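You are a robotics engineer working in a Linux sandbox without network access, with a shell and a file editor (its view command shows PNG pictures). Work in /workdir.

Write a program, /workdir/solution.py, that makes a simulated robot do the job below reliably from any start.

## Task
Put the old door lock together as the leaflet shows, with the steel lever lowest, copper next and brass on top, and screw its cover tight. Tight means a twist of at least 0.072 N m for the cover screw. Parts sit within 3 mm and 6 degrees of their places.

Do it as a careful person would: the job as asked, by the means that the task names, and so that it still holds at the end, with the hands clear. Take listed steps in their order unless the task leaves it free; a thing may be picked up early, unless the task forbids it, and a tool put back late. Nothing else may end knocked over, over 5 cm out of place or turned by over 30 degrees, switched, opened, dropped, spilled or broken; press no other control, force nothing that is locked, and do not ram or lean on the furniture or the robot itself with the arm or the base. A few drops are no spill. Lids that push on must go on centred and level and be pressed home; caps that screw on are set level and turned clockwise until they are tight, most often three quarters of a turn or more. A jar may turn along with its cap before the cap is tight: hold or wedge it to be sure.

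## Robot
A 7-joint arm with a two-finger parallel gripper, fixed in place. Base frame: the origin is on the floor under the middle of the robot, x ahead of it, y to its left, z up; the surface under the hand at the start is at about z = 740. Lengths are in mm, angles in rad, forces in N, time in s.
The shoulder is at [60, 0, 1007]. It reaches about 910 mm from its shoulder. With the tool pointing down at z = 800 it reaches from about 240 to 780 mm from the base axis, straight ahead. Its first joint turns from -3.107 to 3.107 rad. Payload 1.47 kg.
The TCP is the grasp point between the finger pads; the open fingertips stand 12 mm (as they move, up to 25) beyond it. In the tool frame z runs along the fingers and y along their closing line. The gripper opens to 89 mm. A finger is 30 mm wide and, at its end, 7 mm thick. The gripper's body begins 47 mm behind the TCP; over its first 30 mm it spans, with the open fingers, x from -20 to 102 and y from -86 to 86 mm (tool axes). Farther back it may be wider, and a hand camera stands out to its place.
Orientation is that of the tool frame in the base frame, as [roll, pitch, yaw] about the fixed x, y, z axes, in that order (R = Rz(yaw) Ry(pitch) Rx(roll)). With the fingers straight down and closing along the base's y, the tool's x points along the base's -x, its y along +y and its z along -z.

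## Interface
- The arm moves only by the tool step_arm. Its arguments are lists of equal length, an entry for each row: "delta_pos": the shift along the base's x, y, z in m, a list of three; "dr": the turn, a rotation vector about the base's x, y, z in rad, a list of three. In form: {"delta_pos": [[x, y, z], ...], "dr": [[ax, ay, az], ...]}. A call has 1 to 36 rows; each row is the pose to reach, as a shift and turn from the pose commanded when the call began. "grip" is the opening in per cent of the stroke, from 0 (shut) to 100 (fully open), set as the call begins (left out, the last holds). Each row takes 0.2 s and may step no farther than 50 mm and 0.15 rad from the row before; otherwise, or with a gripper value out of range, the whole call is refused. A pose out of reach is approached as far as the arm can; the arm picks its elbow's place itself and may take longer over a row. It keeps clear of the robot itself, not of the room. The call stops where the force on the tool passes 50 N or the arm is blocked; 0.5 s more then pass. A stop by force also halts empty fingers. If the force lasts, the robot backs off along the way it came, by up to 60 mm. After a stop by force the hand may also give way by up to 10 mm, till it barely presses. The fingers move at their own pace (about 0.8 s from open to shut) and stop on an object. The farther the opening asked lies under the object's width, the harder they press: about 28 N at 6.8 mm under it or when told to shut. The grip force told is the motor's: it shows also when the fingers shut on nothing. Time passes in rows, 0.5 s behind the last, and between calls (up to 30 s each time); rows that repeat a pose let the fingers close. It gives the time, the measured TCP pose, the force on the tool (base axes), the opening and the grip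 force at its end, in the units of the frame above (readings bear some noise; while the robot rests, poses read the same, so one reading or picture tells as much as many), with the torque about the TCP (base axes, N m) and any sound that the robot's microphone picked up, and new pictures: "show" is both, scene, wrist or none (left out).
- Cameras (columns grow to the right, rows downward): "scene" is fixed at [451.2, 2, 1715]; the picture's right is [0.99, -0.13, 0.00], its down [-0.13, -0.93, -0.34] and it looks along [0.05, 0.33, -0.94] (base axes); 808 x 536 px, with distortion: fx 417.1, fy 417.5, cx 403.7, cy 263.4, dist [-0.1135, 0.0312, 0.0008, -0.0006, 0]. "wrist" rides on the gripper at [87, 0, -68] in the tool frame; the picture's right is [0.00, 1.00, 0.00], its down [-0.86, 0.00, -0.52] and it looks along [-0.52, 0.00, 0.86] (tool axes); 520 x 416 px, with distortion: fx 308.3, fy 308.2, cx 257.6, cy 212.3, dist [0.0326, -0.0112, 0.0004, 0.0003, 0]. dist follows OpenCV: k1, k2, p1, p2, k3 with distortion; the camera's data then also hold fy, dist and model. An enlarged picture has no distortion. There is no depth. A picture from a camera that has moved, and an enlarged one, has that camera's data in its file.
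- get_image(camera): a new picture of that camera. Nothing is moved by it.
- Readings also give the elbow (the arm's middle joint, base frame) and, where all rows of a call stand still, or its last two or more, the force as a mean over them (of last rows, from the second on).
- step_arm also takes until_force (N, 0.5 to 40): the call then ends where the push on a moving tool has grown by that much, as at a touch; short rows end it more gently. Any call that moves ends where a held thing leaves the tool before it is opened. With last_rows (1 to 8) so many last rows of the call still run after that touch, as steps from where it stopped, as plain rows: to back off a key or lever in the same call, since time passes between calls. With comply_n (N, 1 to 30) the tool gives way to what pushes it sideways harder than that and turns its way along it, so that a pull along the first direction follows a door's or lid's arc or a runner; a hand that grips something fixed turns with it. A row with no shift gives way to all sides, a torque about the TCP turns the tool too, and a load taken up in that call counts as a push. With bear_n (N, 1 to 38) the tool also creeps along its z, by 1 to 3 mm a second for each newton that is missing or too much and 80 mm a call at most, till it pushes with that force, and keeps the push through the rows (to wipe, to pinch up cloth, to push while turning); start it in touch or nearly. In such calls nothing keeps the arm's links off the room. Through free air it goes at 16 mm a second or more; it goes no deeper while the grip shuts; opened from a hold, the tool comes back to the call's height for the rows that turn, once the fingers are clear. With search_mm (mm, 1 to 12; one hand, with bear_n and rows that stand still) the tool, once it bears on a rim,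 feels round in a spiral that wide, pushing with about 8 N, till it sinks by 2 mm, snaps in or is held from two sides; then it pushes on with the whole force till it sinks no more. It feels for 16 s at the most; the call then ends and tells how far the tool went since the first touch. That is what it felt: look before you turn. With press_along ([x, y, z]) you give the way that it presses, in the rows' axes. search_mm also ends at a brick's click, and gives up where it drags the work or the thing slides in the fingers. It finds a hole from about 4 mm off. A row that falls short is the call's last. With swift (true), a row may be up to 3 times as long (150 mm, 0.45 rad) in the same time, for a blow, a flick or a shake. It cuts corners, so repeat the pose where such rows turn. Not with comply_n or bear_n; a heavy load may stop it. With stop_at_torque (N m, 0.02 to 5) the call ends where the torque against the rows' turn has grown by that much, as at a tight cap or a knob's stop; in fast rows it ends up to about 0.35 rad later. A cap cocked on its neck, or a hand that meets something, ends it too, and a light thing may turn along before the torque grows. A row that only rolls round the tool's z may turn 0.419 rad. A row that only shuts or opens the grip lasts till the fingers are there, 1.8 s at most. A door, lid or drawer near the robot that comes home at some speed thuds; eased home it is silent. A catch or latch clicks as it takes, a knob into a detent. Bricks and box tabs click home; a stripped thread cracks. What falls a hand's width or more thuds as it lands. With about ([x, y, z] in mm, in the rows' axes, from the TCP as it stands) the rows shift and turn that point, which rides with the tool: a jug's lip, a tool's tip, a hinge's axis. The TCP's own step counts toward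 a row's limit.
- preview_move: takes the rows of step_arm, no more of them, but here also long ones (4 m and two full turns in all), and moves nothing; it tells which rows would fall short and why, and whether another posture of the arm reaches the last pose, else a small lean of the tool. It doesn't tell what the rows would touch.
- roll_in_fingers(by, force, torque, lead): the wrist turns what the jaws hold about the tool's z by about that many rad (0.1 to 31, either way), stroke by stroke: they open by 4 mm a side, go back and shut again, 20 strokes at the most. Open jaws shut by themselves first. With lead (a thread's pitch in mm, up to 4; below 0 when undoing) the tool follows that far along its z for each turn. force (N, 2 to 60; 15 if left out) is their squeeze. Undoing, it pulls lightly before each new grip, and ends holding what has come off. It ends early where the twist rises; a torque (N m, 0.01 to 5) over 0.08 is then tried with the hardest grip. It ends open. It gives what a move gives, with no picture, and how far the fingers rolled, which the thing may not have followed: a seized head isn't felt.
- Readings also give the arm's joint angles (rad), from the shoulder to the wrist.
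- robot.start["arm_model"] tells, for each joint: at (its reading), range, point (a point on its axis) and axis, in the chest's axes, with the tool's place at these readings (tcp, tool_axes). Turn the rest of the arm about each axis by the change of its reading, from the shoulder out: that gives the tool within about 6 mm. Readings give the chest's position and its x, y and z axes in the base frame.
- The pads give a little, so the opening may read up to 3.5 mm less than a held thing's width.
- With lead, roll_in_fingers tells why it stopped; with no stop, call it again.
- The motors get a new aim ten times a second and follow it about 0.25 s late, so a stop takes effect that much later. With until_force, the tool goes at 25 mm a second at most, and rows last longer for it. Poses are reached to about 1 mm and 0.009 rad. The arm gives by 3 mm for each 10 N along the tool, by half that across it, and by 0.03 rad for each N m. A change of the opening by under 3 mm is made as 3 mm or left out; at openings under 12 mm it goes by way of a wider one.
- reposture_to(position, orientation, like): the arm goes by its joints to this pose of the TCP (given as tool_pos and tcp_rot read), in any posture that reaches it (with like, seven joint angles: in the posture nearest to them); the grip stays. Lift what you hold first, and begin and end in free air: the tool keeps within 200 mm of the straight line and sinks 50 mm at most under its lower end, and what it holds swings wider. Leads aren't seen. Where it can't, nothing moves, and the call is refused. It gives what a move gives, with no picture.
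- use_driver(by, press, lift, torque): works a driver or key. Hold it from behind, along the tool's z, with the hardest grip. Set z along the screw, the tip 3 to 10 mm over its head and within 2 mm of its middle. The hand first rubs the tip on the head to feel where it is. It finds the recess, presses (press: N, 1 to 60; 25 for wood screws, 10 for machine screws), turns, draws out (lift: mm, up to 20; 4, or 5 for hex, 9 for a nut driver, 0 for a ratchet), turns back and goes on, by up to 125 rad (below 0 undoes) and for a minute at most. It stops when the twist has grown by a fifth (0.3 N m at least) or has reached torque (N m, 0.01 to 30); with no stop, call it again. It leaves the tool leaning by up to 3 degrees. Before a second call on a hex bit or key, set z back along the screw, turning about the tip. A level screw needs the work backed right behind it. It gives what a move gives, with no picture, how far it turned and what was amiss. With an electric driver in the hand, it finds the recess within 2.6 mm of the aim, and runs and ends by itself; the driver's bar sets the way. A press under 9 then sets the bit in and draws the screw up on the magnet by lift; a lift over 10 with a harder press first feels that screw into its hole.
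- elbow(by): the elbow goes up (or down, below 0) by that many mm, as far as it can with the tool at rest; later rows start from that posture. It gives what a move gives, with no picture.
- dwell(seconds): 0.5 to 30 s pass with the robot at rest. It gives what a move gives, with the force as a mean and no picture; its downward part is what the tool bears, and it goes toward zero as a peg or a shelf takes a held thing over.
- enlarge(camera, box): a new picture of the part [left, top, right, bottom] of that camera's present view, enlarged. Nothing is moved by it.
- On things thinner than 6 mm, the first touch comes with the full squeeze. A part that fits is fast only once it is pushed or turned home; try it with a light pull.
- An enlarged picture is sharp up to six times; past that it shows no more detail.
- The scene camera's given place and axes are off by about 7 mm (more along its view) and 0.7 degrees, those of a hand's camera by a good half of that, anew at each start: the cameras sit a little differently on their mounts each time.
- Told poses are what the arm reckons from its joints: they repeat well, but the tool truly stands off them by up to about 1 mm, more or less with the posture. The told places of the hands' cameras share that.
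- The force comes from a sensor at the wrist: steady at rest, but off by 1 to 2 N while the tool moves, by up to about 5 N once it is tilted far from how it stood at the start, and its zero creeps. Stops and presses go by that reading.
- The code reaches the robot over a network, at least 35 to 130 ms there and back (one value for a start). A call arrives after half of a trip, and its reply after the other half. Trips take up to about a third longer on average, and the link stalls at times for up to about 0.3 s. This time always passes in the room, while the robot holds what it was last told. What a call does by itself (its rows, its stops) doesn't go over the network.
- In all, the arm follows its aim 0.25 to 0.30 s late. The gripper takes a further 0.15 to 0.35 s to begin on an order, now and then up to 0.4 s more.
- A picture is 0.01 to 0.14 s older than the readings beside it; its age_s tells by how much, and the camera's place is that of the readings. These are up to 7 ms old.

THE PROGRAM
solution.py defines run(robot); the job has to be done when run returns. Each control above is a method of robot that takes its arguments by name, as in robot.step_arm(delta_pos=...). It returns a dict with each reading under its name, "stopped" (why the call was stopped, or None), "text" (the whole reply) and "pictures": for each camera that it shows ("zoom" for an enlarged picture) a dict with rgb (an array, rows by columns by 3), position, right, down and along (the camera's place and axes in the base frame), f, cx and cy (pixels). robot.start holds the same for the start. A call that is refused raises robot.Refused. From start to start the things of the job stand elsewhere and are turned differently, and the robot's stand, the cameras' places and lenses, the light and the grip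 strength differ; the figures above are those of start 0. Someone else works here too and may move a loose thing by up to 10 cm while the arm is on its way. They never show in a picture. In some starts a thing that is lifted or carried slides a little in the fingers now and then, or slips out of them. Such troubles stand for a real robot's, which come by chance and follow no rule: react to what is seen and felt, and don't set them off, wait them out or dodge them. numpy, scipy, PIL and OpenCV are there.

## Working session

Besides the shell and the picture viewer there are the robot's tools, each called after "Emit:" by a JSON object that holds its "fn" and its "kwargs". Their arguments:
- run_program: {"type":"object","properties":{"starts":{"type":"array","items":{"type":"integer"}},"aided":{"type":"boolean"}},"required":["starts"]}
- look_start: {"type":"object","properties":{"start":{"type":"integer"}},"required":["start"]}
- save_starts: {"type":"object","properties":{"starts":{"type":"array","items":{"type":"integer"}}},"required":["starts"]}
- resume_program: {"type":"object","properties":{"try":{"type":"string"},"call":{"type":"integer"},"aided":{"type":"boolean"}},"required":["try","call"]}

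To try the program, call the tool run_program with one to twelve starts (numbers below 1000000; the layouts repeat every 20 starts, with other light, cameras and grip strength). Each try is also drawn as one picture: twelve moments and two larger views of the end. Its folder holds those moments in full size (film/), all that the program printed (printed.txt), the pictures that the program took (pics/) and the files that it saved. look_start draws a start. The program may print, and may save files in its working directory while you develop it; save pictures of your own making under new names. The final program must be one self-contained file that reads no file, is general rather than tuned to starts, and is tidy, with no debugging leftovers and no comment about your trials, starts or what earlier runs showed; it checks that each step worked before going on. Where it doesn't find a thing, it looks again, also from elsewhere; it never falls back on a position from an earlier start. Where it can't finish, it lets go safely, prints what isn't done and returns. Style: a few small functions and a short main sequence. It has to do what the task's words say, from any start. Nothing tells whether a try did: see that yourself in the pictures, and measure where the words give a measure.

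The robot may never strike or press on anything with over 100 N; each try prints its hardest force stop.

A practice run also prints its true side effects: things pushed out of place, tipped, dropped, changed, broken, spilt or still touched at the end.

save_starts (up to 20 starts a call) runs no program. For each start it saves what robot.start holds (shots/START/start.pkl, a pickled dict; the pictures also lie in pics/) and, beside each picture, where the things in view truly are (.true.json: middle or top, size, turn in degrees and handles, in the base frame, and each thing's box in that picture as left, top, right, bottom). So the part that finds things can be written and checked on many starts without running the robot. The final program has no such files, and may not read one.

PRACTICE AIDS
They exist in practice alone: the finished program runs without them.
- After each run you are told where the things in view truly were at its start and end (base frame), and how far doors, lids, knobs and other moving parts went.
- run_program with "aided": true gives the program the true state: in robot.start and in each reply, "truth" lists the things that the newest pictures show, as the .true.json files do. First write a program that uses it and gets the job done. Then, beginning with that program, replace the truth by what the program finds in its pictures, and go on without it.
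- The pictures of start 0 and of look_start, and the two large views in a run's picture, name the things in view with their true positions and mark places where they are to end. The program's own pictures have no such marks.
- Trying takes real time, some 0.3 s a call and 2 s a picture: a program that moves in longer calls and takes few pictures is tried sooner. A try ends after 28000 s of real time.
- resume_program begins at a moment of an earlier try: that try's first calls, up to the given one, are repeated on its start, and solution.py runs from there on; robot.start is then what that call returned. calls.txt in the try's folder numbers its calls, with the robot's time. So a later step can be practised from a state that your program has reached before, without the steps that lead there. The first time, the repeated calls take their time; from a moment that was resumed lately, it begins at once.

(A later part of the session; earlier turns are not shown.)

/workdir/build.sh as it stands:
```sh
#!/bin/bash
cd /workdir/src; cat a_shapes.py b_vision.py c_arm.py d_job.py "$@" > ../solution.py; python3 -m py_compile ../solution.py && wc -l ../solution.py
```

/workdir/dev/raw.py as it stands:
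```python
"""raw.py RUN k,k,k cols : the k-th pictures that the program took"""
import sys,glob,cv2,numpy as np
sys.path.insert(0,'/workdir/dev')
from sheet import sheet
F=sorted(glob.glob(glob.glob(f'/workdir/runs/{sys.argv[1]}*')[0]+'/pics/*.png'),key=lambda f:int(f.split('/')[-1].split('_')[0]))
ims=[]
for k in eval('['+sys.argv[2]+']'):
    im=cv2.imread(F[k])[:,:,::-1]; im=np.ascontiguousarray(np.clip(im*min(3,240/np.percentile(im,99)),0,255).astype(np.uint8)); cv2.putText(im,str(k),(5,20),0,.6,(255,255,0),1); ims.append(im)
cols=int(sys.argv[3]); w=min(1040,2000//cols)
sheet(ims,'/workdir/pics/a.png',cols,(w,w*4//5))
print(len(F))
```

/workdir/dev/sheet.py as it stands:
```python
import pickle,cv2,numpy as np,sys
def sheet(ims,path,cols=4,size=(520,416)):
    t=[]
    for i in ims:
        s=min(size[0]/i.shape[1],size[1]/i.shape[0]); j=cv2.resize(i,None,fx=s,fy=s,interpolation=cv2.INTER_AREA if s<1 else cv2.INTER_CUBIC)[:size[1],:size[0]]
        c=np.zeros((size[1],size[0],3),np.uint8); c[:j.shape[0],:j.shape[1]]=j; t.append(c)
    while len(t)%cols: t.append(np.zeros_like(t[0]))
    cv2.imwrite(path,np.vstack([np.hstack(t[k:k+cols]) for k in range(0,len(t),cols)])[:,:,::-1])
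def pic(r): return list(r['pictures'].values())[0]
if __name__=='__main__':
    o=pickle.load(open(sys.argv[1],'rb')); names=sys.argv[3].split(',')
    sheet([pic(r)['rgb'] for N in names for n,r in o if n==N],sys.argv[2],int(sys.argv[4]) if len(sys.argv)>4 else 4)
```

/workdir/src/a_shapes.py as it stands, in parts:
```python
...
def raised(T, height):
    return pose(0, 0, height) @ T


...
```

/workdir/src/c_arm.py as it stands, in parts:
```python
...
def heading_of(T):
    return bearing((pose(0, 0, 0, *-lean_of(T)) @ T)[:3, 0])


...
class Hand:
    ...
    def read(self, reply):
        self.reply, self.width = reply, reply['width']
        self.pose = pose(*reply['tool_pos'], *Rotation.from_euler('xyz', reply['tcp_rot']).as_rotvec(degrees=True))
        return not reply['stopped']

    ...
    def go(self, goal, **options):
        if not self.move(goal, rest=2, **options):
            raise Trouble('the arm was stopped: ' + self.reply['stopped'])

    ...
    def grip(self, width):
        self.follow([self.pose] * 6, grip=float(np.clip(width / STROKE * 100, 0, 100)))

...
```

```bash
cd /workdir; cut -c1-220 runs/009_start0/printed.txt | head -100; python3 dev/raw.py 009 "*range(0,12)" 4
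```

```text
start 376.7 [408.4, 411.4, 820.5] 104.8 F [0.5, -0.1, 0.2] M [-0.01, 0.05, 0.04] w 8.9 27.7 stopped in row 4: the force on the tool changed by as much as was asked; the commanded pose now lies on the row's line, as far a
time: 380.4
tool_pos: [408.8, 410.0, 809.7]
tcp_rot: [-3.138, -0.008, 1.827]
force: [0.8, 0.1, 0.5]
mean force: [0.15, -1.27, 3.19]
moment: [0.0, -0.03, 0.03]
width: 8.9
grasp_force: 27.9
joint angles: [0.511, 0.461, 0.379, 1.948, -0.225, 0.773, -0.81]
elbow: [202.0, 102.0, 1248.1]
joints allow a turn about the tool's z of: [4.712, -2.793]
the tool went since the first touch: [0.0, -1.3, -7.2]
chest position: [-0.1, 0.0, 1006.8]
chest axes: [[1.0, 0.0, 0.0], [0.0, 1.0, 0.0], [0.0, 0.0, 1.0]]
stopped in row 10: it sank and bears again, or is held from two sides; the commanded pose is now the measured one
rest 381.7 [408.8, 410.0, 809.7] 104.7 F [0.5, 0.2, 0.2] M [0.02, 0.01, 0.04] w 8.9 27.9 None None
open 383.9 [408.8, 410.0, 809.7] 104.7 F [0.4, 0.0, 0.0] M [0.01, 0.05, 0.04] w 12.7 0.0 None None
0 shut 388.5 [408.3, 410.2, 810.7] 136.8 F [-0.4, -0.8, 0.0] M [-0.03, 0.09, 0.04] w 8.9 28.0 None None
0 turned 391.1 [408.9, 410.4, 810.5] 72.7 F [0.5, -0.3, -0.1] M [0.05, 0.05, 0.02] w 8.9 27.7 None None
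[('lock cover', [428.0, 379.0, 785.0], -45.0), ('cover screw', [409.0, 410.0, 779.0], -110.0)]
1 shut 398.4 [408.8, 409.4, 810.0] 136.3 F [0.2, -0.3, 0.0] M [0.07, 0.05, 0.03] w 8.9 27.5 None None
1 turned 400.8 [408.5, 409.3, 809.8] 72.8 F [-1.3, -2.6, 0.7] M [-0.03, 0.01, 0.03] w 8.9 27.5 None None
2 shut 408.1 [408.7, 409.9, 810.1] 136.8 F [0.1, -1.0, 0.2] M [0.03, 0.13, 0.02] w 8.9 28.5 None None
2 turned 410.7 [408.7, 409.8, 809.9] 72.6 F [-0.4, -3.3, 0.3] M [0.07, 0.07, 0.02] w 8.9 28.1 None None
3 shut 418.1 [408.6, 409.6, 810.2] 136.6 F [0.5, 0.4, 0.0] M [-0.03, 0.04, 0.03] w 8.9 27.0 None None
3 turned 420.7 [408.6, 409.8, 810.0] 72.8 F [-0.3, -2.8, 0.6] M [-0.01, 0.07, 0.02] w 8.9 28.0 None None
4 shut 427.9 [408.7, 409.7, 809.4] 136.6 F [0.7, -0.5, -0.1] M [0.05, 0.14, 0.02] w 8.9 27.4 None None
4 turned 431.3 [408.7, 409.8, 809.3] 72.8 F [0.6, 0.9, -2.4] M [0.03, 0.02, 0.02] w 8.9 28.1 None None
5 shut 439.3 [408.9, 409.6, 809.8] 136.6 F [-1.0, -2.1, 0.1] M [0.01, 0.16, 0.03] w 8.9 28.2 None None
5 turned 441.9 [408.6, 409.8, 809.5] 72.5 F [-1.0, -3.0, 0.3] M [0.0, 0.17, 0.03] w 8.9 27.8 None None
[('lock cover', [428.0, 379.0, 785.0], -45.0), ('cover screw', [409.0, 410.0, 778.0], -58.0)]
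6 shut 449.2 [408.3, 409.9, 809.7] 136.8 F [0.4, -0.6, -0.4] M [0.04, 0.13, 0.03] w 8.9 28.4 None None
6 turned 451.8 [408.7, 409.8, 809.5] 72.8 F [-2.1, -0.5, 0.4] M [0.07, 0.13, 0.04] w 8.9 27.8 None None
7 shut 459.0 [408.9, 409.8, 809.1] 136.4 F [-1.4, -2.3, 1.1] M [-0.09, 0.18, 0.02] w 8.9 27.8 None None
7 turned 461.6 [408.6, 409.6, 808.9] 72.7 F [-1.9, -1.6, 0.4] M [-0.08, 0.15, 0.02] w 8.9 27.2 None None
8 shut 469.0 [408.3, 410.0, 809.3] 136.8 F [-0.3, -0.8, 0.1] M [-0.02, 0.1, 0.04] w 8.9 27.8 None None
8 turned 471.6 [408.7, 410.0, 809.1] 72.5 F [-0.2, -0.4, 0.2] M [0.06, -0.03, 0.03] w 8.9 27.8 None None
9 shut 478.9 [408.9, 409.7, 809.1] 136.4 F [-1.2, -2.2, -0.1] M [0.01, 0.12, 0.03] w 8.9 27.9 None None
9 turned 481.3 [408.8, 409.8, 809.0] 72.7 F [0.0, -2.2, 0.1] M [-0.1, 0.05, 0.03] w 8.9 27.8 None None
10 shut 488.9 [408.5, 410.0, 809.1] 136.9 F [-1.4, -1.9, 0.5] M [-0.02, 0.07, 0.02] w 8.9 28.0 None None
10 turned 491.5 [408.8, 409.9, 809.0] 72.6 F [0.2, -0.1, 0.0] M [0.03, 0.07, 0.02] w 8.9 27.8 None None
[('lock cover', [428.0, 379.0, 785.0], -45.0), ('cover screw', [409.0, 410.0, 778.0], -17.0)]
11 shut 498.8 [408.8, 409.6, 808.7] 136.9 F [-0.3, -1.3, 0.0] M [-0.01, 0.13, 0.04] w 8.9 27.5 None None
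11 turned 501.4 [408.8, 409.6, 808.6] 72.5 F [-0.8, -2.7, 1.0] M [-0.03, 0.07, 0.03] w 8.9 27.7 None None
12 shut 508.4 [408.7, 409.9, 809.2] 136.6 F [0.5, 0.4, 0.4] M [-0.03, 0.07, 0.02] w 8.9 27.7 None None
12 turned 511.0 [408.8, 409.9, 809.0] 72.7 F [0.1, -0.6, 2.6] M [0.0, 0.05, 0.03] w 8.9 27.9 None None
13 shut 518.0 [409.0, 409.7, 808.7] 136.8 F [-1.4, -1.6, 0.2] M [-0.06, 0.07, 0.03] w 8.9 27.8 None None
13 turned 520.6 [408.5, 409.3, 808.6] 72.7 F [-1.5, -2.8, 0.3] M [-0.04, 0.09, 0.04] w 8.9 28.1 None None
14 shut 528.0 [408.2, 409.8, 809.2] 136.8 F [-0.1, -0.6, 0.1] M [0.02, 0.07, 0.02] w 8.9 27.7 None None
14 turned 530.6 [408.9, 410.2, 808.7] 72.2 F [0.3, -0.1, 2.3] M [0.01, 0.09, 0.03] w 8.9 27.5 None None
15 shut 538.2 [409.1, 409.4, 808.2] 136.4 F [-0.9, -0.9, 0.2] M [-0.06, 0.06, 0.03] w 8.9 28.0 None None
15 turned 540.8 [408.7, 409.2, 808.0] 72.7 F [-1.7, -5.0, 1.3] M [-0.1, 0.11, 0.04] w 8.9 28.0 None None
[('lock cover', [428.0, 379.0, 785.0], -45.0), ('cover screw', [409.0, 410.0, 777.0], 31.0)]
16 shut 548.3 [407.8, 410.7, 807.6] 136.7 F [-1.8, -1.4, 0.3] M [-0.12, 0.09, 0.03] w 8.9 27.7 None None
16 turned 550.9 [408.8, 411.0, 807.7] 72.5 F [-2.3, 0.6, -0.5] M [-0.01, 0.17, 0.03] w 8.9 28.0 None None
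17 shut 558.5 [408.2, 410.2, 808.6] 136.5 F [-0.7, -2.0, 0.3] M [-0.01, 0.16, 0.03] w 8.9 27.9 None None
17 turned 561.1 [408.8, 410.1, 808.4] 73.0 F [-0.6, -0.1, -0.3] M [0.03, 0.11, 0.03] w 8.9 28.4 None None
18 shut 568.1 [408.5, 410.0, 808.6] 136.5 F [0.1, -0.8, 0.2] M [0.02, 0.13, 0.03] w 8.9 27.7 None None
18 turned 570.5 [408.8, 410.1, 808.4] 72.6 F [0.4, -0.6, 2.6] M [-0.01, 0.09, 0.03] w 8.9 27.3 None None
19 shut 577.7 [408.8, 409.8, 807.8] 136.7 F [-1.2, -1.7, 0.2] M [-0.08, 0.14, 0.03] w 8.9 27.7 None None
19 turned 580.3 [408.7, 409.9, 807.6] 72.9 F [-0.6, -2.5, 0.7] M [-0.05, 0.15, 0.03] w 8.9 28.4 None None
20 shut 587.6 [408.7, 409.8, 807.6] 137.0 F [-0.2, -1.1, 0.1] M [-0.01, 0.14, 0.04] w 8.9 27.4 None None
20 turned 590.2 [408.9, 409.9, 807.5] 72.3 F [-0.8, -2.6, 0.8] M [-0.05, 0.08, 0.03] w 8.9 27.7 None None
[('lock cover', [428.0, 379.0, 785.0], -45.0), ('cover screw', [409.0, 410.0, 776.0], 69.0)]
21 shut 597.7 [408.4, 409.9, 807.1] 136.3 F [1.0, 0.1, 0.3] M [0.03, 0.13, 0.03] w 8.9 27.7 None None
21 turned 600.9 [408.8, 410.0, 807.0] 73.0 F [1.2, 0.8, -2.2] M [0.01, 0.02, 0.02] w 8.9 28.3 None None
22 shut 608.9 [408.6, 409.7, 807.5] 136.5 F [-1.1, -1.7, 0.7] M [-0.1, 0.16, 0.02] w 8.9 28.0 None None
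22 turned 611.5 [408.7, 409.9, 807.3] 72.4 F [-0.4, -2.7, 0.7] M [-0.11, 0.09, 0.03] w 8.9 28.0 None None
23 shut 618.7 [408.3, 409.8, 807.3] 136.9 F [-1.1, -2.0, 0.0] M [-0.02, 0.13, 0.03] w 8.9 27.8 None None
23 turned 621.3 [408.7, 409.8, 807.1] 72.6 F [-0.1, -0.2, 0.0] M [0.02, 0.08, 0.02] w 8.9 28.3 None None
24 shut 628.5 [408.7, 409.7, 807.4] 136.6 F [-1.5, -2.3, 0.3] M [-0.07, 0.16, 0.02] w 8.9 27.9 None None
24 turned 631.0 [408.6, 409.6, 807.2] 72.5 F [-2.4, -3.8, 3.0] M [-0.14, 0.27, 0.03] w 8.9 27.9 None None
25 shut 638.9 [408.2, 410.1, 805.5] 136.9 F [-1.9, -2.8, 0.7] M [-0.08, 0.13, 0.03] w 8.9 28.3 None None
25 turned 641.5 [408.8, 410.4, 805.4] 72.5 F [-2.3, -2.1, -0.8] M [-0.08, 0.1, 0.03] w 8.9 27.8 None None
[('lock cover', [428.0, 379.0, 785.0], -45.0), ('cover screw', [409.0, 410.0, 776.0], 113.0)]
26 shut 649.1 [408.8, 409.7, 806.8] 137.0 F [-0.2, -0.9, 0.2] M [-0.02, 0.13, 0.03] w 8.9 28.0 None None
26 turned 651.7 [408.7, 409.7, 806.7] 72.8 F [0.7, 0.2, 0.2] M [0.0, 0.14, 0.02] w 8.9 28.2 None None
27 shut 659.1 [408.9, 409.6, 806.7] 136.6 F [0.2, -0.9, 0.2] M [-0.01, 0.16, 0.02] w 8.9 27.9 None None
27 turned 661.7 [409.0, 409.6, 806.5] 72.6 F [-0.6, -2.4, 0.7] M [-0.06, 0.18, 0.03] w 8.9 28.4 None None
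28 shut 669.1 [408.9, 409.5, 806.9] 136.6 F [-1.0, -1.9, 0.1] M [-0.04, 0.15, 0.02] w 8.9 27.3 None None
28 turned 671.7 [408.5, 409.6, 806.7] 72.8 F [-1.0, -3.6, 0.2] M [0.04, 0.18, 0.02] w 8.9 28.1 None None
29 shut 678.7 [408.7, 410.1, 806.0] 136.6 F [-0.2, -1.1, 0.1] M [-0.04, 0.11, 0.01] w 8.9 27.7 None None
29 turned 681.3 [408.7, 410.0, 805.9] 72.8 F [0.3, 0.2, 0.1] M [-0.08, 0.07, 0.01] w 8.9 27.5 None None
30 shut 688.7 [408.9, 409.3, 806.6] 136.7 F [-0.3, -0.3, 0.1] M [-0.03, 0.04, 0.02] w 8.9 28.4 None None
30 turned 691.3 [408.8, 409.3, 806.4] 72.4 F [-0.9, -2.9, 0.8] M [-0.04, 0.04, 0.02] w 8.9 27.8 None None
[('lock cover', [428.0, 379.0, 785.0], -45.0), ('cover screw', [409.0, 410.0, 775.0], 153.0)]
31 shut 698.5 [408.4, 410.1, 805.2] 136.4 F [-1.2, -1.8, 0.0] M [-0.05, 0.14, 0.01] w 8.9 28.1 None None
31 turned 701.1 [408.9, 410.1, 805.1] 72.6 F [-2.5, -0.1, 0.0] M [0.06, 0.14, 0.02] w 8.9 27.8 None None
32 shut 708.3 [408.6, 410.0, 805.9] 137.0 F [1.9, 1.4, -0.4] M [-0.02, 0.14, 0.02] w 8.9 27.9 None None
32 turned 710.9 [408.9, 409.9, 805.8] 72.5 F [0.2, -0.2, 0.0] M [0.06, 0.05, 0.0] w 8.9 27.4 None None
33 shut 718.3 [408.5, 410.0, 806.0] 136.4 F [0.7, -0.2, 0.1] M [0.02, 0.12, 0.03] w 8.9 27.7 None None
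33 turned 720.8 [408.5, 409.9, 806.0] 72.8 F [0.6, -0.3, -0.1] M [0.02, 0.06, 0.02] w 8.9 28.2 None None
34 shut 728.2 [408.7, 409.6, 805.3] 136.9 F [-0.4, -3.1, 0.3] M [-0.01, 0.2, 0.03] w 8.9 28.7 None None
34 turned 731.0 [408.9, 410.6, 805.5] 84.2 F [0.8, -0.2, -0.1] M [0.01, 0.14, -0.01] w 8.9 27.7 stopped in row 8: the torque grew by the amount asked; the commanded pose is now the measured one None
time: 731.0
tool_pos: [408.9, 410.6, 805.5]
tcp_rot: [-3.137, -0.005, 1.47]
force: [0.8, -0.2, -0.1]
moment: [0.01, 0.14, -0.01]
12
```

View /workdir/pics/a.png

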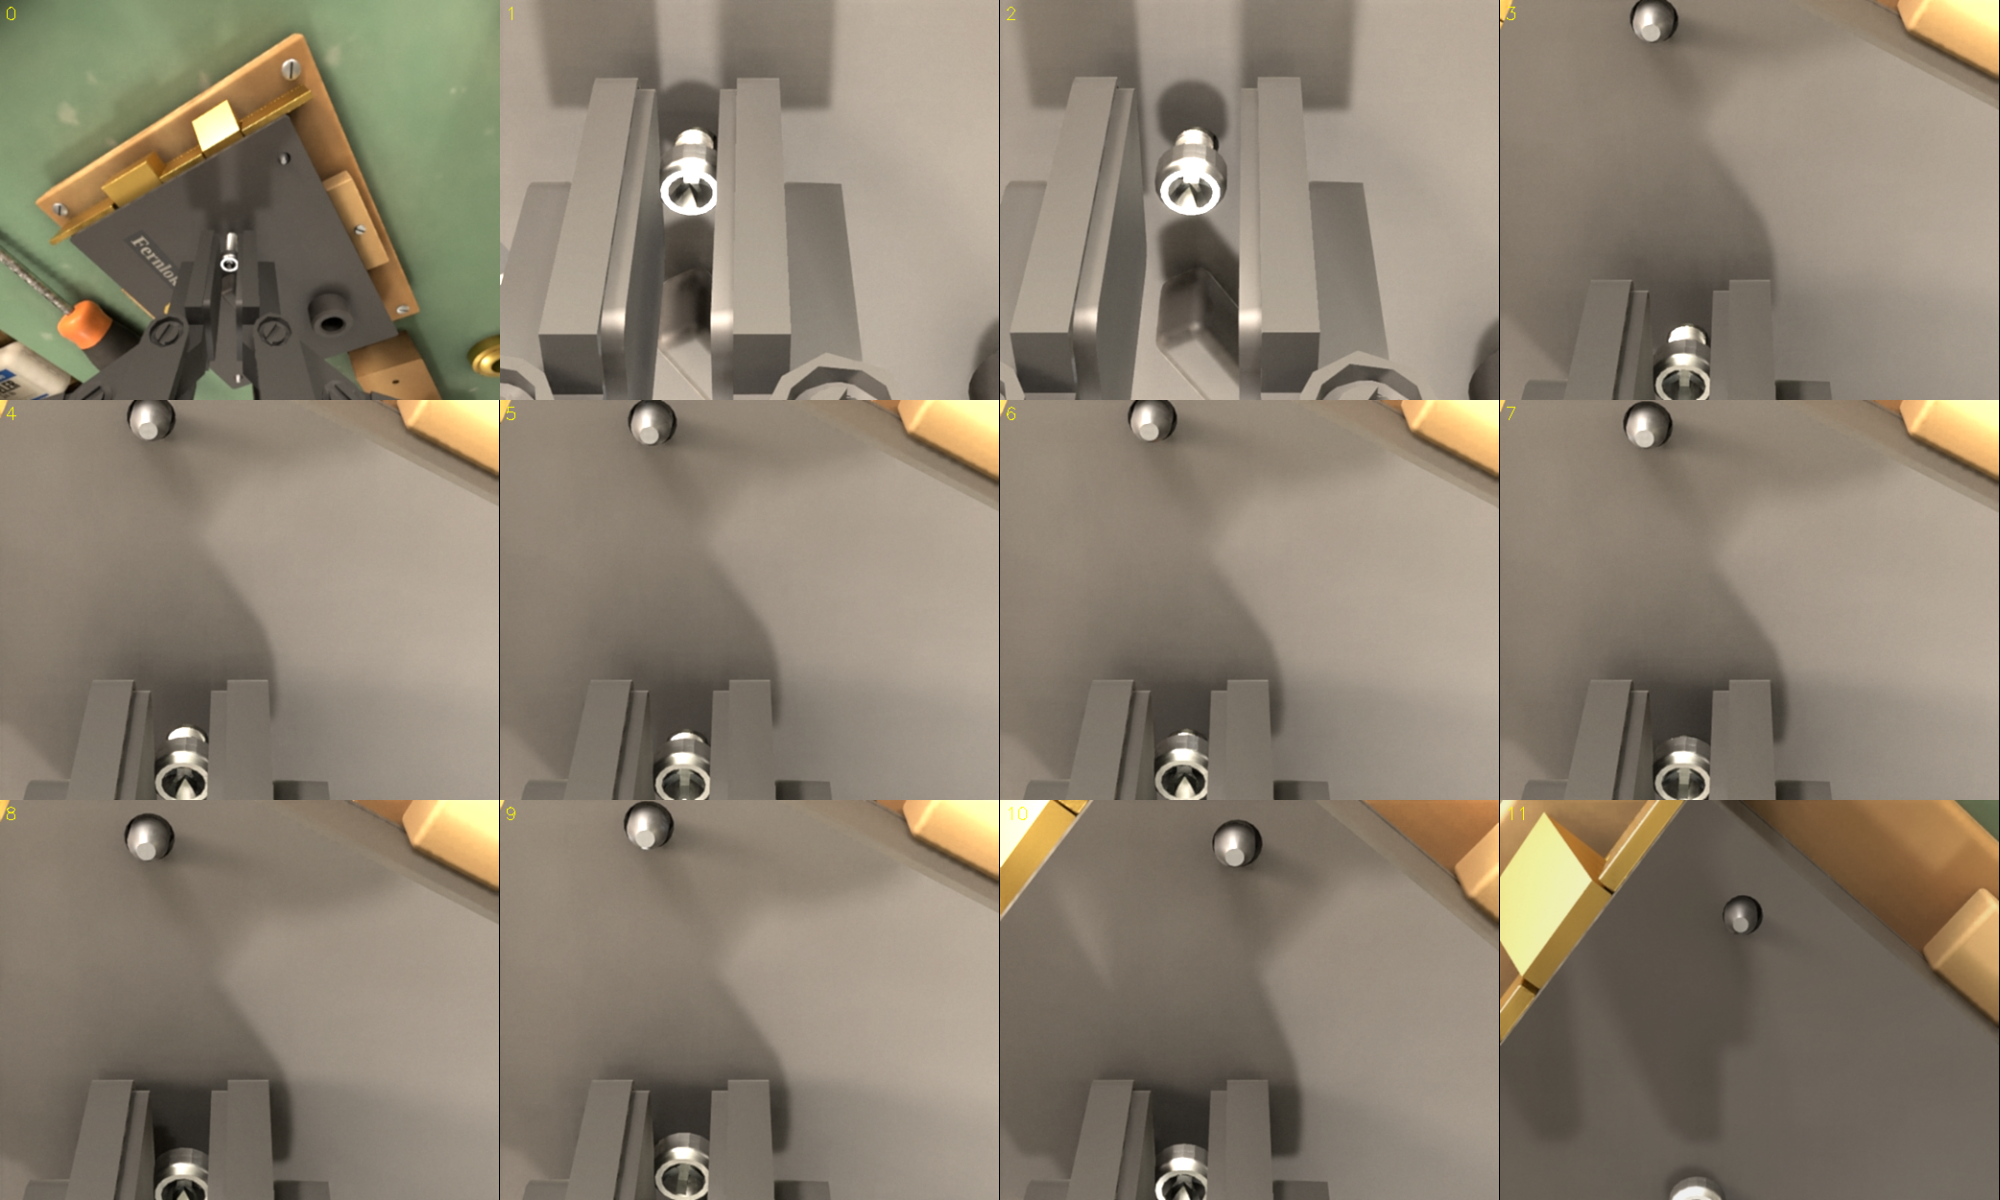

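```bash
cd /workdir; tail -12 runs/009_start0/calls.txt; head -3 runs/009_start0/calls.txt; cat > src/exp1.py <<'EOF'

np.set_printoptions(precision=2, suppress=True, linewidth=200)
def show(hand, tag):
    r = hand.reply
    print(tag, r['time'], r['tool_pos'], round(heading_of(hand.pose),1), 'F', r['force'], 'M', r['moment'], 'w', r['width'], r['grasp_force'], r['stopped'], [l for l in r['text'].split('\n') if 'sound' in l or 'hear' in l])
def run(robot):
    robot.start = dict(robot.get_image(camera='wrist'), **{k: v for k, v in robot.start.items() if k != 'pictures'})
    robot.start['arm_model'] = {'point': [[0,0,0],[60,0,0]]}
    hand = Hand(robot)
    show(hand, 'start')
    print(robot.start.keys())
    def truth():
        r = robot.enlarge(camera='wrist', box=[190, 205, 320, 309])
        print([t for t in r.get('truth', []) if 'screw' in t['name']])
    def turn(a, n=1, **o):
        hand.read(robot.step_arm(delta_pos=[[0,0,0]] * (n + 2), dr=[[0,0,-np.radians(a) * min(1, (k+1)/n)] for k in range(n + 2)], **o))
    hand.grip(13)
    turn(-50, 7); show(hand, 'back'); truth()
    hand.read(robot.step_arm(delta_pos=[[0,0,0]] * 7, dr=[[0,0,0]] * 7, grip=0)); show(hand, 'shut')
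    for k in range(30):
        turn(2); show(hand, f'{k}')
        if k % 3 == 2: truth()
    hand.grip(13); show(hand, 'open'); truth()
EOF
./build.sh exp1.py
```

```text
389 715.9 s step_arm
390 718.3 s step_arm
391 720.8 s step_arm
392 723.2 s step_arm
393 726.0 s step_arm
394 728.2 s step_arm
395 731.0 s step_arm
396 731.1 s enlarge
397 732.3 s step_arm
398 734.7 s step_arm
399 736.0 s step_arm
400 736.0 s enlarge
1 3.2 s reposture_to
2 4.5 s step_arm
3 4.5 s enlarge
815 ../solution.py
```

Emit:
{"fn": "resume_program", "kwargs": {"try": "009_start0", "call": 397, "aided": true}}

```text
start 0: the program ran to its end; ended at 779 s after 47 calls; force stops 0; side effects: lock cover is still touched; picture: runs/010_start0/film.png
truly, at the start (base frame, mm): latch bolt middle [450.0, 659.0, 747.0], turned -43.0 degrees; dead bolt middle [300.0, 596.0, 748.0], turned -42.0 degrees; spindle hub middle [585.0, 406.0, 750.0], turned -23.0 degrees; steel lever middle [219.0, 481.0, 755.0], turned -45.0 degrees; copper lever middle [258.0, 520.0, 755.0], turned -45.0 degrees; brass lever middle [179.0, 441.0, 755.0], turned -45.0 degrees; lock cover middle [526.0, 131.0, 748.0], turned -48.0 degrees; knob rose middle [656.0, 323.0, 744.0], turned -17.0 degrees; door knob middle [668.0, 194.0, 781.0], turned -45.0 degrees; door key middle [612.0, 251.0, 777.0], turned -45.0 degrees; cover screw middle [566.0, 297.0, 766.0], turned -45.0 degrees; cross screwdriver middle [319.0, 300.0, 755.0], turned 136.0 degrees
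truly, at the end (base frame, mm): latch bolt middle [416.0, 433.0, 768.0], turned -44.0 degrees; dead bolt middle [402.0, 382.0, 769.0], turned -45.0 degrees; lock cover middle [428.0, 379.0, 785.0], turned -45.0 degrees; knob rose middle [656.0, 323.0, 744.0], turned -17.0 degrees; door knob middle [668.0, 194.0, 781.0], turned -45.0 degrees; door key middle [612.0, 251.0, 777.0], turned -45.0 degrees; cover screw middle [409.0, 410.0, 774.0], turned -63.0 degrees; cross screwdriver middle [319.0, 300.0, 755.0], turned 136.0 degrees; leaflet middle [715.0, 508.0, 873.0], turned -38.0 degrees; end post middle [113.0, 714.0, 820.0], turned -45.0 degrees; end post middle [159.0, 760.0, 820.0], turned -45.0 degrees; acorn finial middle [64.0, 665.0, 778.0], turned -45.0 degrees; acorn finial middle [21.0, 622.0, 778.0], turned -45.0 degrees
0, 20.0], 'yaw': -61.0, 'tilt': 0, 'foot_top_z': [764.0, 784.0]}, {'name': 'cross screwdriver', 'centre': [319.0, 300.0, 755.0], 'size': [204.0, 34.0, 31.0], 'yaw': 136.0, 'tilt': 0, 'foot_top_z': [740.0, 771.0], 'handles': [[360.0, 261.0, 755.0]]}]
21 766.7 [408.7, 410.4, 805.4] 90.5 F [1.1, -0.3, -0.5] M [0.08, 0.14, 0.04] w 8.9 27.9 None []
22 767.9 [408.7, 410.4, 805.4] 88.6 F [0.4, -0.4, 0.0] M [-0.02, 0.05, 0.05] w 8.9 27.4 None []
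23 769.1 [408.8, 410.4, 805.5] 86.6 F [0.7, 0.0, -0.1] M [0.07, 0.07, 0.05] w 8.9 27.4 None []
[{'name': 'cover screw', 'centre': [409.0, 410.0, 774.0], 'size': [9.0, 9.0, 20.0], 'yaw': -62.0, 'tilt': 0, 'foot_top_z': [764.0, 784.0]}, {'name': 'cross screwdriver', 'centre': [319.0, 300.0, 755.0], 'size': [204.0, 34.0, 31.0], 'yaw': 136.0, 'tilt': 0, 'foot_top_z': [740.0, 771.0], 'handles': [[360.0, 261.0, 755.0]]}]
24 770.4 [408.8, 410.4, 805.5] 84.5 F [0.5, -0.2, -0.4] M [0.07, 0.08, 0.04] w 8.9 28.2 None []
25 771.6 [408.8, 410.5, 805.5] 82.5 F [0.3, 0.0, 0.0] M [0.0, 0.03, 0.07] w 8.9 28.1 None []
26 772.8 [408.8, 410.5, 805.5] 80.6 F [0.4, -0.4, 0.2] M [0.01, 0.07, 0.06] w 8.9 27.8 None []
[{'name': 'cover screw', 'centre': [409.0, 410.0, 774.0], 'size': [9.0, 9.0, 20.0], 'yaw': -62.0, 'tilt': 0, 'foot_top_z': [764.0, 784.0]}, {'name': 'cross screwdriver', 'centre': [319.0, 300.0, 755.0], 'size': [204.0, 34.0, 31.0], 'yaw': 136.0, 'tilt': 0, 'foot_top_z': [740.0, 771.0], 'handles': [[360.0, 261.0, 755.0]]}]
27 774.1 [408.9, 410.5, 805.5] 78.6 F [0.4, -0.1, 0.0] M [0.01, 0.07, 0.07] w 8.9 27.9 None []
28 775.3 [408.9, 410.5, 805.5] 76.3 F [0.1, 0.0, -0.2] M [-0.05, 0.06, 0.07] w 8.9 27.9 None []
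29 776.5 [409.0, 410.5, 805.5] 74.3 F [0.3, 0.3, 0.2] M [-0.04, 0.04, 0.06] w 8.9 27.7 None []
[{'name': 'cover screw', 'centre': [409.0, 410.0, 774.0], 'size': [9.0, 9.0, 20.0], 'yaw': -63.0, 'tilt': 0, 'foot_top_z': [764.0, 784.0]}, {'name': 'cross screwdriver', 'centre': [319.0, 300.0, 755.0], 'size': [204.0, 34.0, 31.0], 'yaw': 136.0, 'tilt': 0, 'foot_top_z': [740.0, 771.0], 'handles': [[360.0, 261.0, 755.0]]}]
open 778.8 [409.0, 410.5, 805.5] 74.3 F [0.2, 0.2, 0.2] M [-0.03, 0.02, 0.02] w 12.5 0.0 None []
[{'name': 'cover screw', 'centre': [409.0, 410.0, 774.0], 'size': [9.0, 9.0, 20.0], 'yaw': -63.0, 'tilt': 0, 'foot_top_z': [764.0, 784.0]}, {'name': 'cross screwdriver', 'centre': [319.0, 300.0, 755.0], 'size': [204.0, 34.0, 31.0], 'yaw': 136.0, 'tilt': 0, 'foot_top_z': [740.0, 771.0], 'handles': [[360.0, 261.0, 755.0]]}]
```

```bash
cd /workdir; cut -c1-330 runs/010_start0/printed.txt
```

```text
start 732.3 [408.9, 410.6, 805.5] 84.4 F [1.0, 0.1, 0.1] M [-0.02, 0.15, 0.04] w 8.9 27.8 None []
dict_keys(['stopped', 'text', 'taken', 'truth', 'pictures', 'time', 'tool_pos', 'tcp_rot', 'force', 'mean force', 'moment', 'width', 'grasp_force', 'joint angles', 'elbow', "joints allow a turn about the tool's z of", 'chest position', 'chest axes', 'arm_model'])
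back 737.0 [408.8, 410.6, 805.6] 134.3 F [0.3, -0.1, 0.0] M [0.02, 0.05, 0.02] w 13.7 0.3 None []
[{'name': 'cover screw', 'centre': [409.0, 410.0, 774.0], 'size': [9.0, 9.0, 20.0], 'yaw': -60.0, 'tilt': 0, 'foot_top_z': [764.0, 784.0]}, {'name': 'cross screwdriver', 'centre': [319.0, 300.0, 755.0], 'size': [204.0, 34.0, 31.0], 'yaw': 136.0, 'tilt': 0, 'foot_top_z': [740.0, 771.0], 'handles': [[360.0, 261.0, 755.0]]}]
shut 739.5 [408.4, 410.2, 805.5] 134.3 F [-0.7, -0.8, 0.0] M [0.0, 0.06, 0.01] w 8.9 28.0 None []
0 740.7 [408.4, 410.1, 805.5] 132.4 F [0.2, -0.3, 0.2] M [0.03, 0.02, 0.05] w 8.9 27.4 None []
1 741.9 [408.4, 410.2, 805.5] 130.4 F [0.7, 0.3, 0.3] M [-0.04, 0.09, 0.06] w 8.9 28.0 None []
2 743.1 [408.4, 410.3, 805.5] 128.2 F [0.6, 0.2, -0.1] M [0.01, 0.08, 0.03] w 8.9 28.0 None []
[{'name': 'cover screw', 'centre': [409.0, 410.0, 774.0], 'size': [9.0, 9.0, 20.0], 'yaw': -60.0, 'tilt': 0, 'foot_top_z': [764.0, 784.0]}, {'name': 'cross screwdriver', 'centre': [319.0, 300.0, 755.0], 'size': [204.0, 34.0, 31.0], 'yaw': 136.0, 'tilt': 0, 'foot_top_z': [740.0, 771.0], 'handles': [[360.0, 261.0, 755.0]]}]
3 744.4 [408.4, 410.3, 805.5] 126.5 F [0.2, 0.2, -0.2] M [0.02, 0.05, 0.05] w 8.9 27.8 None []
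4 745.6 [408.4, 410.3, 805.5] 124.4 F [0.3, 0.3, 0.0] M [0.02, 0.05, 0.0] w 8.9 28.1 None []
5 746.8 [408.5, 410.2, 805.5] 122.2 F [0.7, 0.0, -0.1] M [0.0, 0.08, 0.04] w 8.9 27.8 None []
[{'name': 'cover screw', 'centre': [409.0, 410.0, 774.0], 'size': [9.0, 9.0, 20.0], 'yaw': -60.0, 'tilt': 0, 'foot_top_z': [764.0, 784.0]}, {'name': 'cross screwdriver', 'centre': [319.0, 300.0, 755.0], 'size': [204.0, 34.0, 31.0], 'yaw': 136.0, 'tilt': 0, 'foot_top_z': [740.0, 771.0], 'handles': [[360.0, 261.0, 755.0]]}]
6 748.1 [408.5, 410.2, 805.5] 120.5 F [0.6, 0.4, 0.3] M [-0.03, 0.1, 0.05] w 8.9 28.1 None []
7 749.3 [408.4, 410.3, 805.5] 118.3 F [0.3, 0.0, -0.2] M [0.03, 0.05, 0.05] w 8.9 27.7 None []
8 750.5 [408.4, 410.4, 805.5] 116.4 F [0.4, 0.0, -0.1] M [0.04, 0.07, 0.07] w 8.9 27.6 None []
[{'name': 'cover screw', 'centre': [409.0, 410.0, 774.0], 'size': [9.0, 9.0, 20.0], 'yaw': -61.0, 'tilt': 0, 'foot_top_z': [764.0, 784.0]}, {'name': 'cross screwdriver', 'centre': [319.0, 300.0, 755.0], 'size': [204.0, 34.0, 31.0], 'yaw': 136.0, 'tilt': 0, 'foot_top_z': [740.0, 771.0], 'handles': [[360.0, 261.0, 755.0]]}]
9 751.8 [408.5, 410.3, 805.5] 114.2 F [0.2, 0.2, -0.2] M [0.0, 0.02, 0.04] w 8.9 28.1 None []
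10 753.0 [408.5, 410.4, 805.5] 112.6 F [0.1, 0.0, 0.1] M [0.01, 0.02, 0.03] w 8.9 27.6 None []
11 754.2 [408.5, 410.4, 805.5] 110.3 F [0.5, 0.1, -0.4] M [0.04, 0.08, 0.02] w 8.9 28.2 None []
[{'name': 'cover screw', 'centre': [409.0, 410.0, 774.0], 'size': [9.0, 9.0, 20.0], 'yaw': -61.0, 'tilt': 0, 'foot_top_z': [764.0, 784.0]}, {'name': 'cross screwdriver', 'centre': [319.0, 300.0, 755.0], 'size': [204.0, 34.0, 31.0], 'yaw': 136.0, 'tilt': 0, 'foot_top_z': [740.0, 771.0], 'handles': [[360.0, 261.0, 755.0]]}]
12 755.6 [408.5, 410.5, 805.5] 108.4 F [0.6, -0.2, -0.1] M [0.03, 0.08, 0.03] w 8.9 27.9 None []
13 756.8 [408.5, 410.5, 805.5] 106.4 F [0.5, -0.2, 0.0] M [0.0, 0.09, 0.04] w 8.9 28.1 None []
14 758.0 [408.5, 410.5, 805.5] 104.4 F [0.2, 0.0, 0.2] M [-0.01, 0.08, 0.01] w 8.9 27.6 None []
[{'name': 'cover screw', 'centre': [409.0, 410.0, 774.0], 'size': [9.0, 9.0, 20.0], 'yaw': -61.0, 'tilt': 0, 'foot_top_z': [764.0, 784.0]}, {'name': 'cross screwdriver', 'centre': [319.0, 300.0, 755.0], 'size': [204.0, 34.0, 31.0], 'yaw': 136.0, 'tilt': 0, 'foot_top_z': [740.0, 771.0], 'handles': [[360.0, 261.0, 755.0]]}]
15 759.3 [408.6, 410.5, 805.5] 102.4 F [0.5, 0.4, 0.0] M [-0.04, 0.04, 0.03] w 8.9 27.7 None []
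16 760.5 [408.6, 410.5, 805.4] 100.3 F [0.4, 0.1, 0.0] M [0.05, 0.07, 0.01] w 8.9 28.1 None []
17 761.7 [408.6, 410.6, 805.4] 98.3 F [0.3, -0.2, -0.1] M [0.03, 0.05, 0.03] w 8.9 27.9 None []
[{'name': 'cover screw', 'centre': [409.0, 410.0, 774.0], 'size': [9.0, 9.0, 20.0], 'yaw': -61.0, 'tilt': 0, 'foot_top_z': [764.0, 784.0]}, {'name': 'cross screwdriver', 'centre': [319.0, 300.0, 755.0], 'size': [204.0, 34.0, 31.0], 'yaw': 136.0, 'tilt': 0, 'foot_top_z': [740.0, 771.0], 'handles': [[360.0, 261.0, 755.0]]}]
18 763.0 [408.6, 410.6, 805.4] 96.2 F [0.5, 0.0, 0.1] M [0.01, 0.08, 0.02] w 8.9 27.3 None []
19 764.2 [408.7, 410.5, 805.4] 94.2 F [0.8, 0.1, 0.0] M [0.01, 0.08, 0.01] w 8.9 28.4 None []
20 765.4 [408.7, 410.5, 805.4] 92.2 F [0.4, -0.4, 0.0] M [-0.03, 0.07, 0.04] w 8.9 28.3 None []
[{'name': 'cover screw', 'centre': [409.0, 410.0, 774.0], 'size': [9.0, 9.0, 20.0], 'yaw': -61.0, 'tilt': 0, 'foot_top_z': [764.0, 784.0]}, {'name': 'cross screwdriver', 'centre': [319.0, 300.0, 755.0], 'size': [204.0, 34.0, 31.0], 'yaw': 136.0, 'tilt': 0, 'foot_top_z': [740.0, 771.0], 'handles': [[360.0, 261.0, 755.0]]}]
21 766.7 [408.7, 410.4, 805.4] 90.5 F [1.1, -0.3, -0.5] M [0.08, 0.14, 0.04] w 8.9 27.9 None []
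22 767.9 [408.7, 410.4, 805.4] 88.6 F [0.4, -0.4, 0.0] M [-0.02, 0.05, 0.05] w 8.9 27.4 None []
23 769.1 [408.8, 410.4, 805.5] 86.6 F [0.7, 0.0, -0.1] M [0.07, 0.07, 0.05] w 8.9 27.4 None []
[{'name': 'cover screw', 'centre': [409.0, 410.0, 774.0], 'size': [9.0, 9.0, 20.0], 'yaw': -62.0, 'tilt': 0, 'foot_top_z': [764.0, 784.0]}, {'name': 'cross screwdriver', 'centre': [319.0, 300.0, 755.0], 'size': [204.0, 34.0, 31.0], 'yaw': 136.0, 'tilt': 0, 'foot_top_z': [740.0, 771.0], 'handles': [[360.0, 261.0, 755.0]]}]
24 770.4 [408.8, 410.4, 805.5] 84.5 F [0.5, -0.2, -0.4] M [0.07, 0.08, 0.04] w 8.9 28.2 None []
25 771.6 [408.8, 410.5, 805.5] 82.5 F [0.3, 0.0, 0.0] M [0.0, 0.03, 0.07] w 8.9 28.1 None []
26 772.8 [408.8, 410.5, 805.5] 80.6 F [0.4, -0.4, 0.2] M [0.01, 0.07, 0.06] w 8.9 27.8 None []
[{'name': 'cover screw', 'centre': [409.0, 410.0, 774.0], 'size': [9.0, 9.0, 20.0], 'yaw': -62.0, 'tilt': 0, 'foot_top_z': [764.0, 784.0]}, {'name': 'cross screwdriver', 'centre': [319.0, 300.0, 755.0], 'size': [204.0, 34.0, 31.0], 'yaw': 136.0, 'tilt': 0, 'foot_top_z': [740.0, 771.0], 'handles': [[360.0, 261.0, 755.0]]}]
27 774.1 [408.9, 410.5, 805.5] 78.6 F [0.4, -0.1, 0.0] M [0.01, 0.07, 0.07] w 8.9 27.9 None []
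28 775.3 [408.9, 410.5, 805.5] 76.3 F [0.1, 0.0, -0.2] M [-0.05, 0.06, 0.07] w 8.9 27.9 None []
29 776.5 [409.0, 410.5, 805.5] 74.3 F [0.3, 0.3, 0.2] M [-0.04, 0.04, 0.06] w 8.9 27.7 None []
[{'name': 'cover screw', 'centre': [409.0, 410.0, 774.0], 'size': [9.0, 9.0, 20.0], 'yaw': -63.0, 'tilt': 0, 'foot_top_z': [764.0, 784.0]}, {'name': 'cross screwdriver', 'centre': [319.0, 300.0, 755.0], 'size': [204.0, 34.0, 31.0], 'yaw': 136.0, 'tilt': 0, 'foot_top_z': [740.0, 771.0], 'handles': [[360.0, 261.0, 755.0]]}]
open 778.8 [409.0, 410.5, 805.5] 74.3 F [0.2, 0.2, 0.2] M [-0.03, 0.02, 0.02] w 12.5 0.0 None []
[{'name': 'cover screw', 'centre': [409.0, 410.0, 774.0], 'size': [9.0, 9.0, 20.0], 'yaw': -63.0, 'tilt': 0, 'foot_top_z': [764.0, 784.0]}, {'name': 'cross screwdriver', 'centre': [319.0, 300.0, 755.0], 'size': [204.0, 34.0, 31.0], 'yaw': 136.0, 'tilt': 0, 'foot_top_z': [740.0, 771.0], 'handles': [[360.0, 261.0, 755.0]]}]
```

```bash
cd /workdir; cat > src/exp1.py <<'EOF'

np.set_printoptions(precision=2, suppress=True, linewidth=200)
def show(hand, tag):
    r = hand.reply
    print(tag, r['time'], r['tool_pos'], round(heading_of(hand.pose),1), 'F', r['force'], 'M', r['moment'], 'w', r['width'], r['grasp_force'], (r['stopped'] or '')[:60], [l for l in r['text'].split('\n') if 'sound' in l or 'hear' in l])
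def run(robot):
    robot.start = dict(robot.get_image(camera='wrist'), **{k: v for k, v in robot.start.items() if k != 'pictures'})
    hand = Hand(robot)
    show(hand, 'start')
    def truth():
        r = robot.enlarge(camera='wrist', box=[190, 205, 320, 309])
        print('    screw', [(t['yaw'], t['centre'][2]) for t in r.get('truth', []) if t['name'] == 'cover screw'])
    def turn(a, n=1, dz=0, **o):
        hand.read(robot.step_arm(delta_pos=[[0,0,dz/1000]] * (n + 1), dr=[[0,0,-np.radians(a) * min(1, (k+1)/n)] for k in range(n + 1)], **o))
    def grip(g):
        hand.read(robot.step_arm(delta_pos=[[0,0,0]] * 6, dr=[[0,0,0]] * 6, grip=g))
    grip(14.5); turn(0, 1, 0.8)
    for n, limit in (32, .05), (32, .07), (32, .1), (8, .07), (8, .1), (8, .13), (8, .16), (8, .2), (3, .1), (3, .15), (3, .2), (3, .3):
        turn(heading_of(hand.pose) - 137, 4)
        grip(0)
        turn(64, n, stop_at_torque=limit); show(hand, f'{n} {limit}'); truth()
        grip(14.5)
    for limit in 0.1, 0.2:
        turn(heading_of(hand.pose) - 105, 4)
        grip(0)
        hand.read(robot.roll_in_fingers(by=0.6, force=40, torque=limit, lead=0.1)); print(hand.reply['text']); truth()
    hand.go(raised(hand.pose, 30))
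EOF
./build.sh exp1.py
```

```text
819 ../solution.py
```

Emit:
{"fn": "resume_program", "kwargs": {"try": "009_start0", "call": 397, "aided": true}}

```text
start 0: the program ran to its end; ended at 880 s after 72 calls; force stops 0; side effects: none; picture: runs/011_start0/film.png
truly, at the start (base frame, mm): latch bolt middle [450.0, 659.0, 747.0], turned -43.0 degrees; dead bolt middle [300.0, 596.0, 748.0], turned -42.0 degrees; spindle hub middle [585.0, 406.0, 750.0], turned -23.0 degrees; steel lever middle [219.0, 481.0, 755.0], turned -45.0 degrees; copper lever middle [258.0, 520.0, 755.0], turned -45.0 degrees; brass lever middle [179.0, 441.0, 755.0], turned -45.0 degrees; lock cover middle [526.0, 131.0, 748.0], turned -48.0 degrees; knob rose middle [656.0, 323.0, 744.0], turned -17.0 degrees; door knob middle [668.0, 194.0, 781.0], turned -45.0 degrees; door key middle [612.0, 251.0, 777.0], turned -45.0 degrees; cover screw middle [566.0, 297.0, 766.0], turned -45.0 degrees; cross screwdriver middle [319.0, 300.0, 755.0], turned 136.0 degrees
truly, at the end (base frame, mm): latch bolt middle [416.0, 433.0, 768.0], turned -44.0 degrees; dead bolt middle [402.0, 382.0, 769.0], turned -45.0 degrees; spindle hub middle [472.0, 377.0, 771.0], turned 135.0 degrees; lock cover middle [428.0, 379.0, 785.0], turned -45.0 degrees; knob rose middle [656.0, 323.0, 744.0], turned -17.0 degrees; door knob middle [668.0, 194.0, 781.0], turned -45.0 degrees; door key middle [612.0, 251.0, 777.0], turned -45.0 degrees; cover screw middle [409.0, 410.0, 774.0], turned -67.0 degrees; cross screwdriver middle [319.0, 300.0, 755.0], turned 136.0 degrees; leaflet middle [715.0, 508.0, 873.0], turned -38.0 degrees; end post middle [113.0, 714.0, 820.0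], turned -45.0 degrees; end post middle [159.0, 760.0, 820.0], turned -45.0 degrees; acorn finial middle [64.0, 665.0, 778.0], turned -45.0 degrees; acorn finial middle [21.0, 622.0, 778.0], turned -45.0 degrees

    screw [(-60.0, 774.0)]
32 0.07 756.3 [408.8, 410.2, 805.5] 82.3 F [0.3, 0.0, 0.0] M [0.0, 0.06, 0.0] w 8.9 28.0 stopped in row 28: the torque grew by the amount asked; the  []
    screw [(-62.0, 774.0)]
32 0.1 771.8 [408.9, 410.5, 805.3] 73.2 F [0.7, 0.0, -0.1] M [0.07, 0.11, 0.02] w 8.9 27.7  []
    screw [(-64.0, 774.0)]
8 0.07 778.9 [408.3, 410.2, 805.3] 135.6 F [0.2, -0.5, -0.2] M [0.03, 0.14, 0.02] w 8.9 27.9 stopped in row 2: the torque grew by the amount asked; the c []
    screw [(-64.0, 774.0)]
8 0.1 788.1 [408.8, 410.4, 805.4] 79.2 F [-0.1, -0.1, -0.1] M [-0.02, 0.06, 0.03] w 8.9 27.4 stopped in row 9: the torque grew by the amount asked; the c []
    screw [(-64.0, 774.0)]
8 0.13 798.2 [409.2, 410.8, 805.5] 73.2 F [0.8, 0.0, 0.3] M [0.01, 0.06, 0.01] w 8.9 27.9  []
    screw [(-65.0, 774.0)]
8 0.16 807.9 [408.8, 410.7, 805.2] 72.9 F [0.3, -0.1, 0.2] M [-0.02, 0.06, 0.04] w 8.9 28.7  []
    screw [(-65.0, 774.0)]
8 0.2 817.0 [408.9, 410.7, 805.2] 73.1 F [0.7, 0.0, -0.3] M [-0.02, 0.08, 0.04] w 8.9 28.1  []
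    screw [(-66.0, 774.0)]
3 0.1 824.5 [408.0, 411.1, 805.6] 109.2 F [0.0, -0.7, 0.0] M [0.01, 0.07, -0.02] w 8.9 28.1 stopped in row 3: the torque grew by the amount asked; the c []
    screw [(-66.0, 774.0)]
3 0.15 832.4 [409.0, 411.0, 805.2] 73.4 F [3.1, -0.4, -0.2] M [0.05, 0.04, 0.05] w 8.9 27.8  []
    screw [(-66.0, 774.0)]
3 0.2 840.6 [409.1, 411.6, 805.5] 73.0 F [2.8, 0.2, 0.2] M [-0.03, -0.03, 0.05] w 8.9 27.6  []
    screw [(-66.0, 774.0)]
3 0.3 848.6 [409.0, 411.2, 805.4] 72.8 F [2.5, 0.4, 0.0] M [0.03, 0.01, 0.01] w 8.9 28.1  []
    screw [(-66.0, 774.0)]
time: 869.3
tool_pos: [409.5, 411.0, 805.8]
tcp_rot: [-3.136, -0.005, 1.119]
force: [-0.1, 0.3, 0.2]
mean force: [0.01, 0.22, 0.09]
moment: [-0.03, -0.02, 0.02]
width: 14.4
grasp_force: 0.2
joint angles: [0.553, 0.464, 0.335, 1.948, -0.206, 0.761, -0.115]
elbow: [200.2, 106.9, 1247.0]
chest position: [-0.1, 0.0, 1006.8]
chest axes: [[1.0, 0.0, 0.0], [0.0, 1.0, 0.0], [0.0, 0.0, 1.0]]
fingers rolled: 0.593
strokes: 2
    screw [(-67.0, 774.0)]
time: 878.8
tool_pos: [408.1, 410.4, 805.7]
tcp_rot: [-3.135, 0.004, 1.227]
force: [0.2, 0.1, 0.2]
mean force: [0.35, 0.08, 0.07]
moment: [-0.01, 0.04, 0.02]
width: 14.4
grasp_force: 0.1
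joint angles: [0.536, 0.468, 0.356, 1.941, -0.22, 0.775, -0.211]
elbow: [201.9, 106.0, 1246.0]
chest position: [-0.1, 0.0, 1006.8]
chest axes: [[1.0, 0.0, 0.0], [0.0, 1.0, 0.0], [0.0, 0.0, 1.0]]
fingers rolled: 0.593
strokes: 1
    screw [(-67.0, 774.0)]
```

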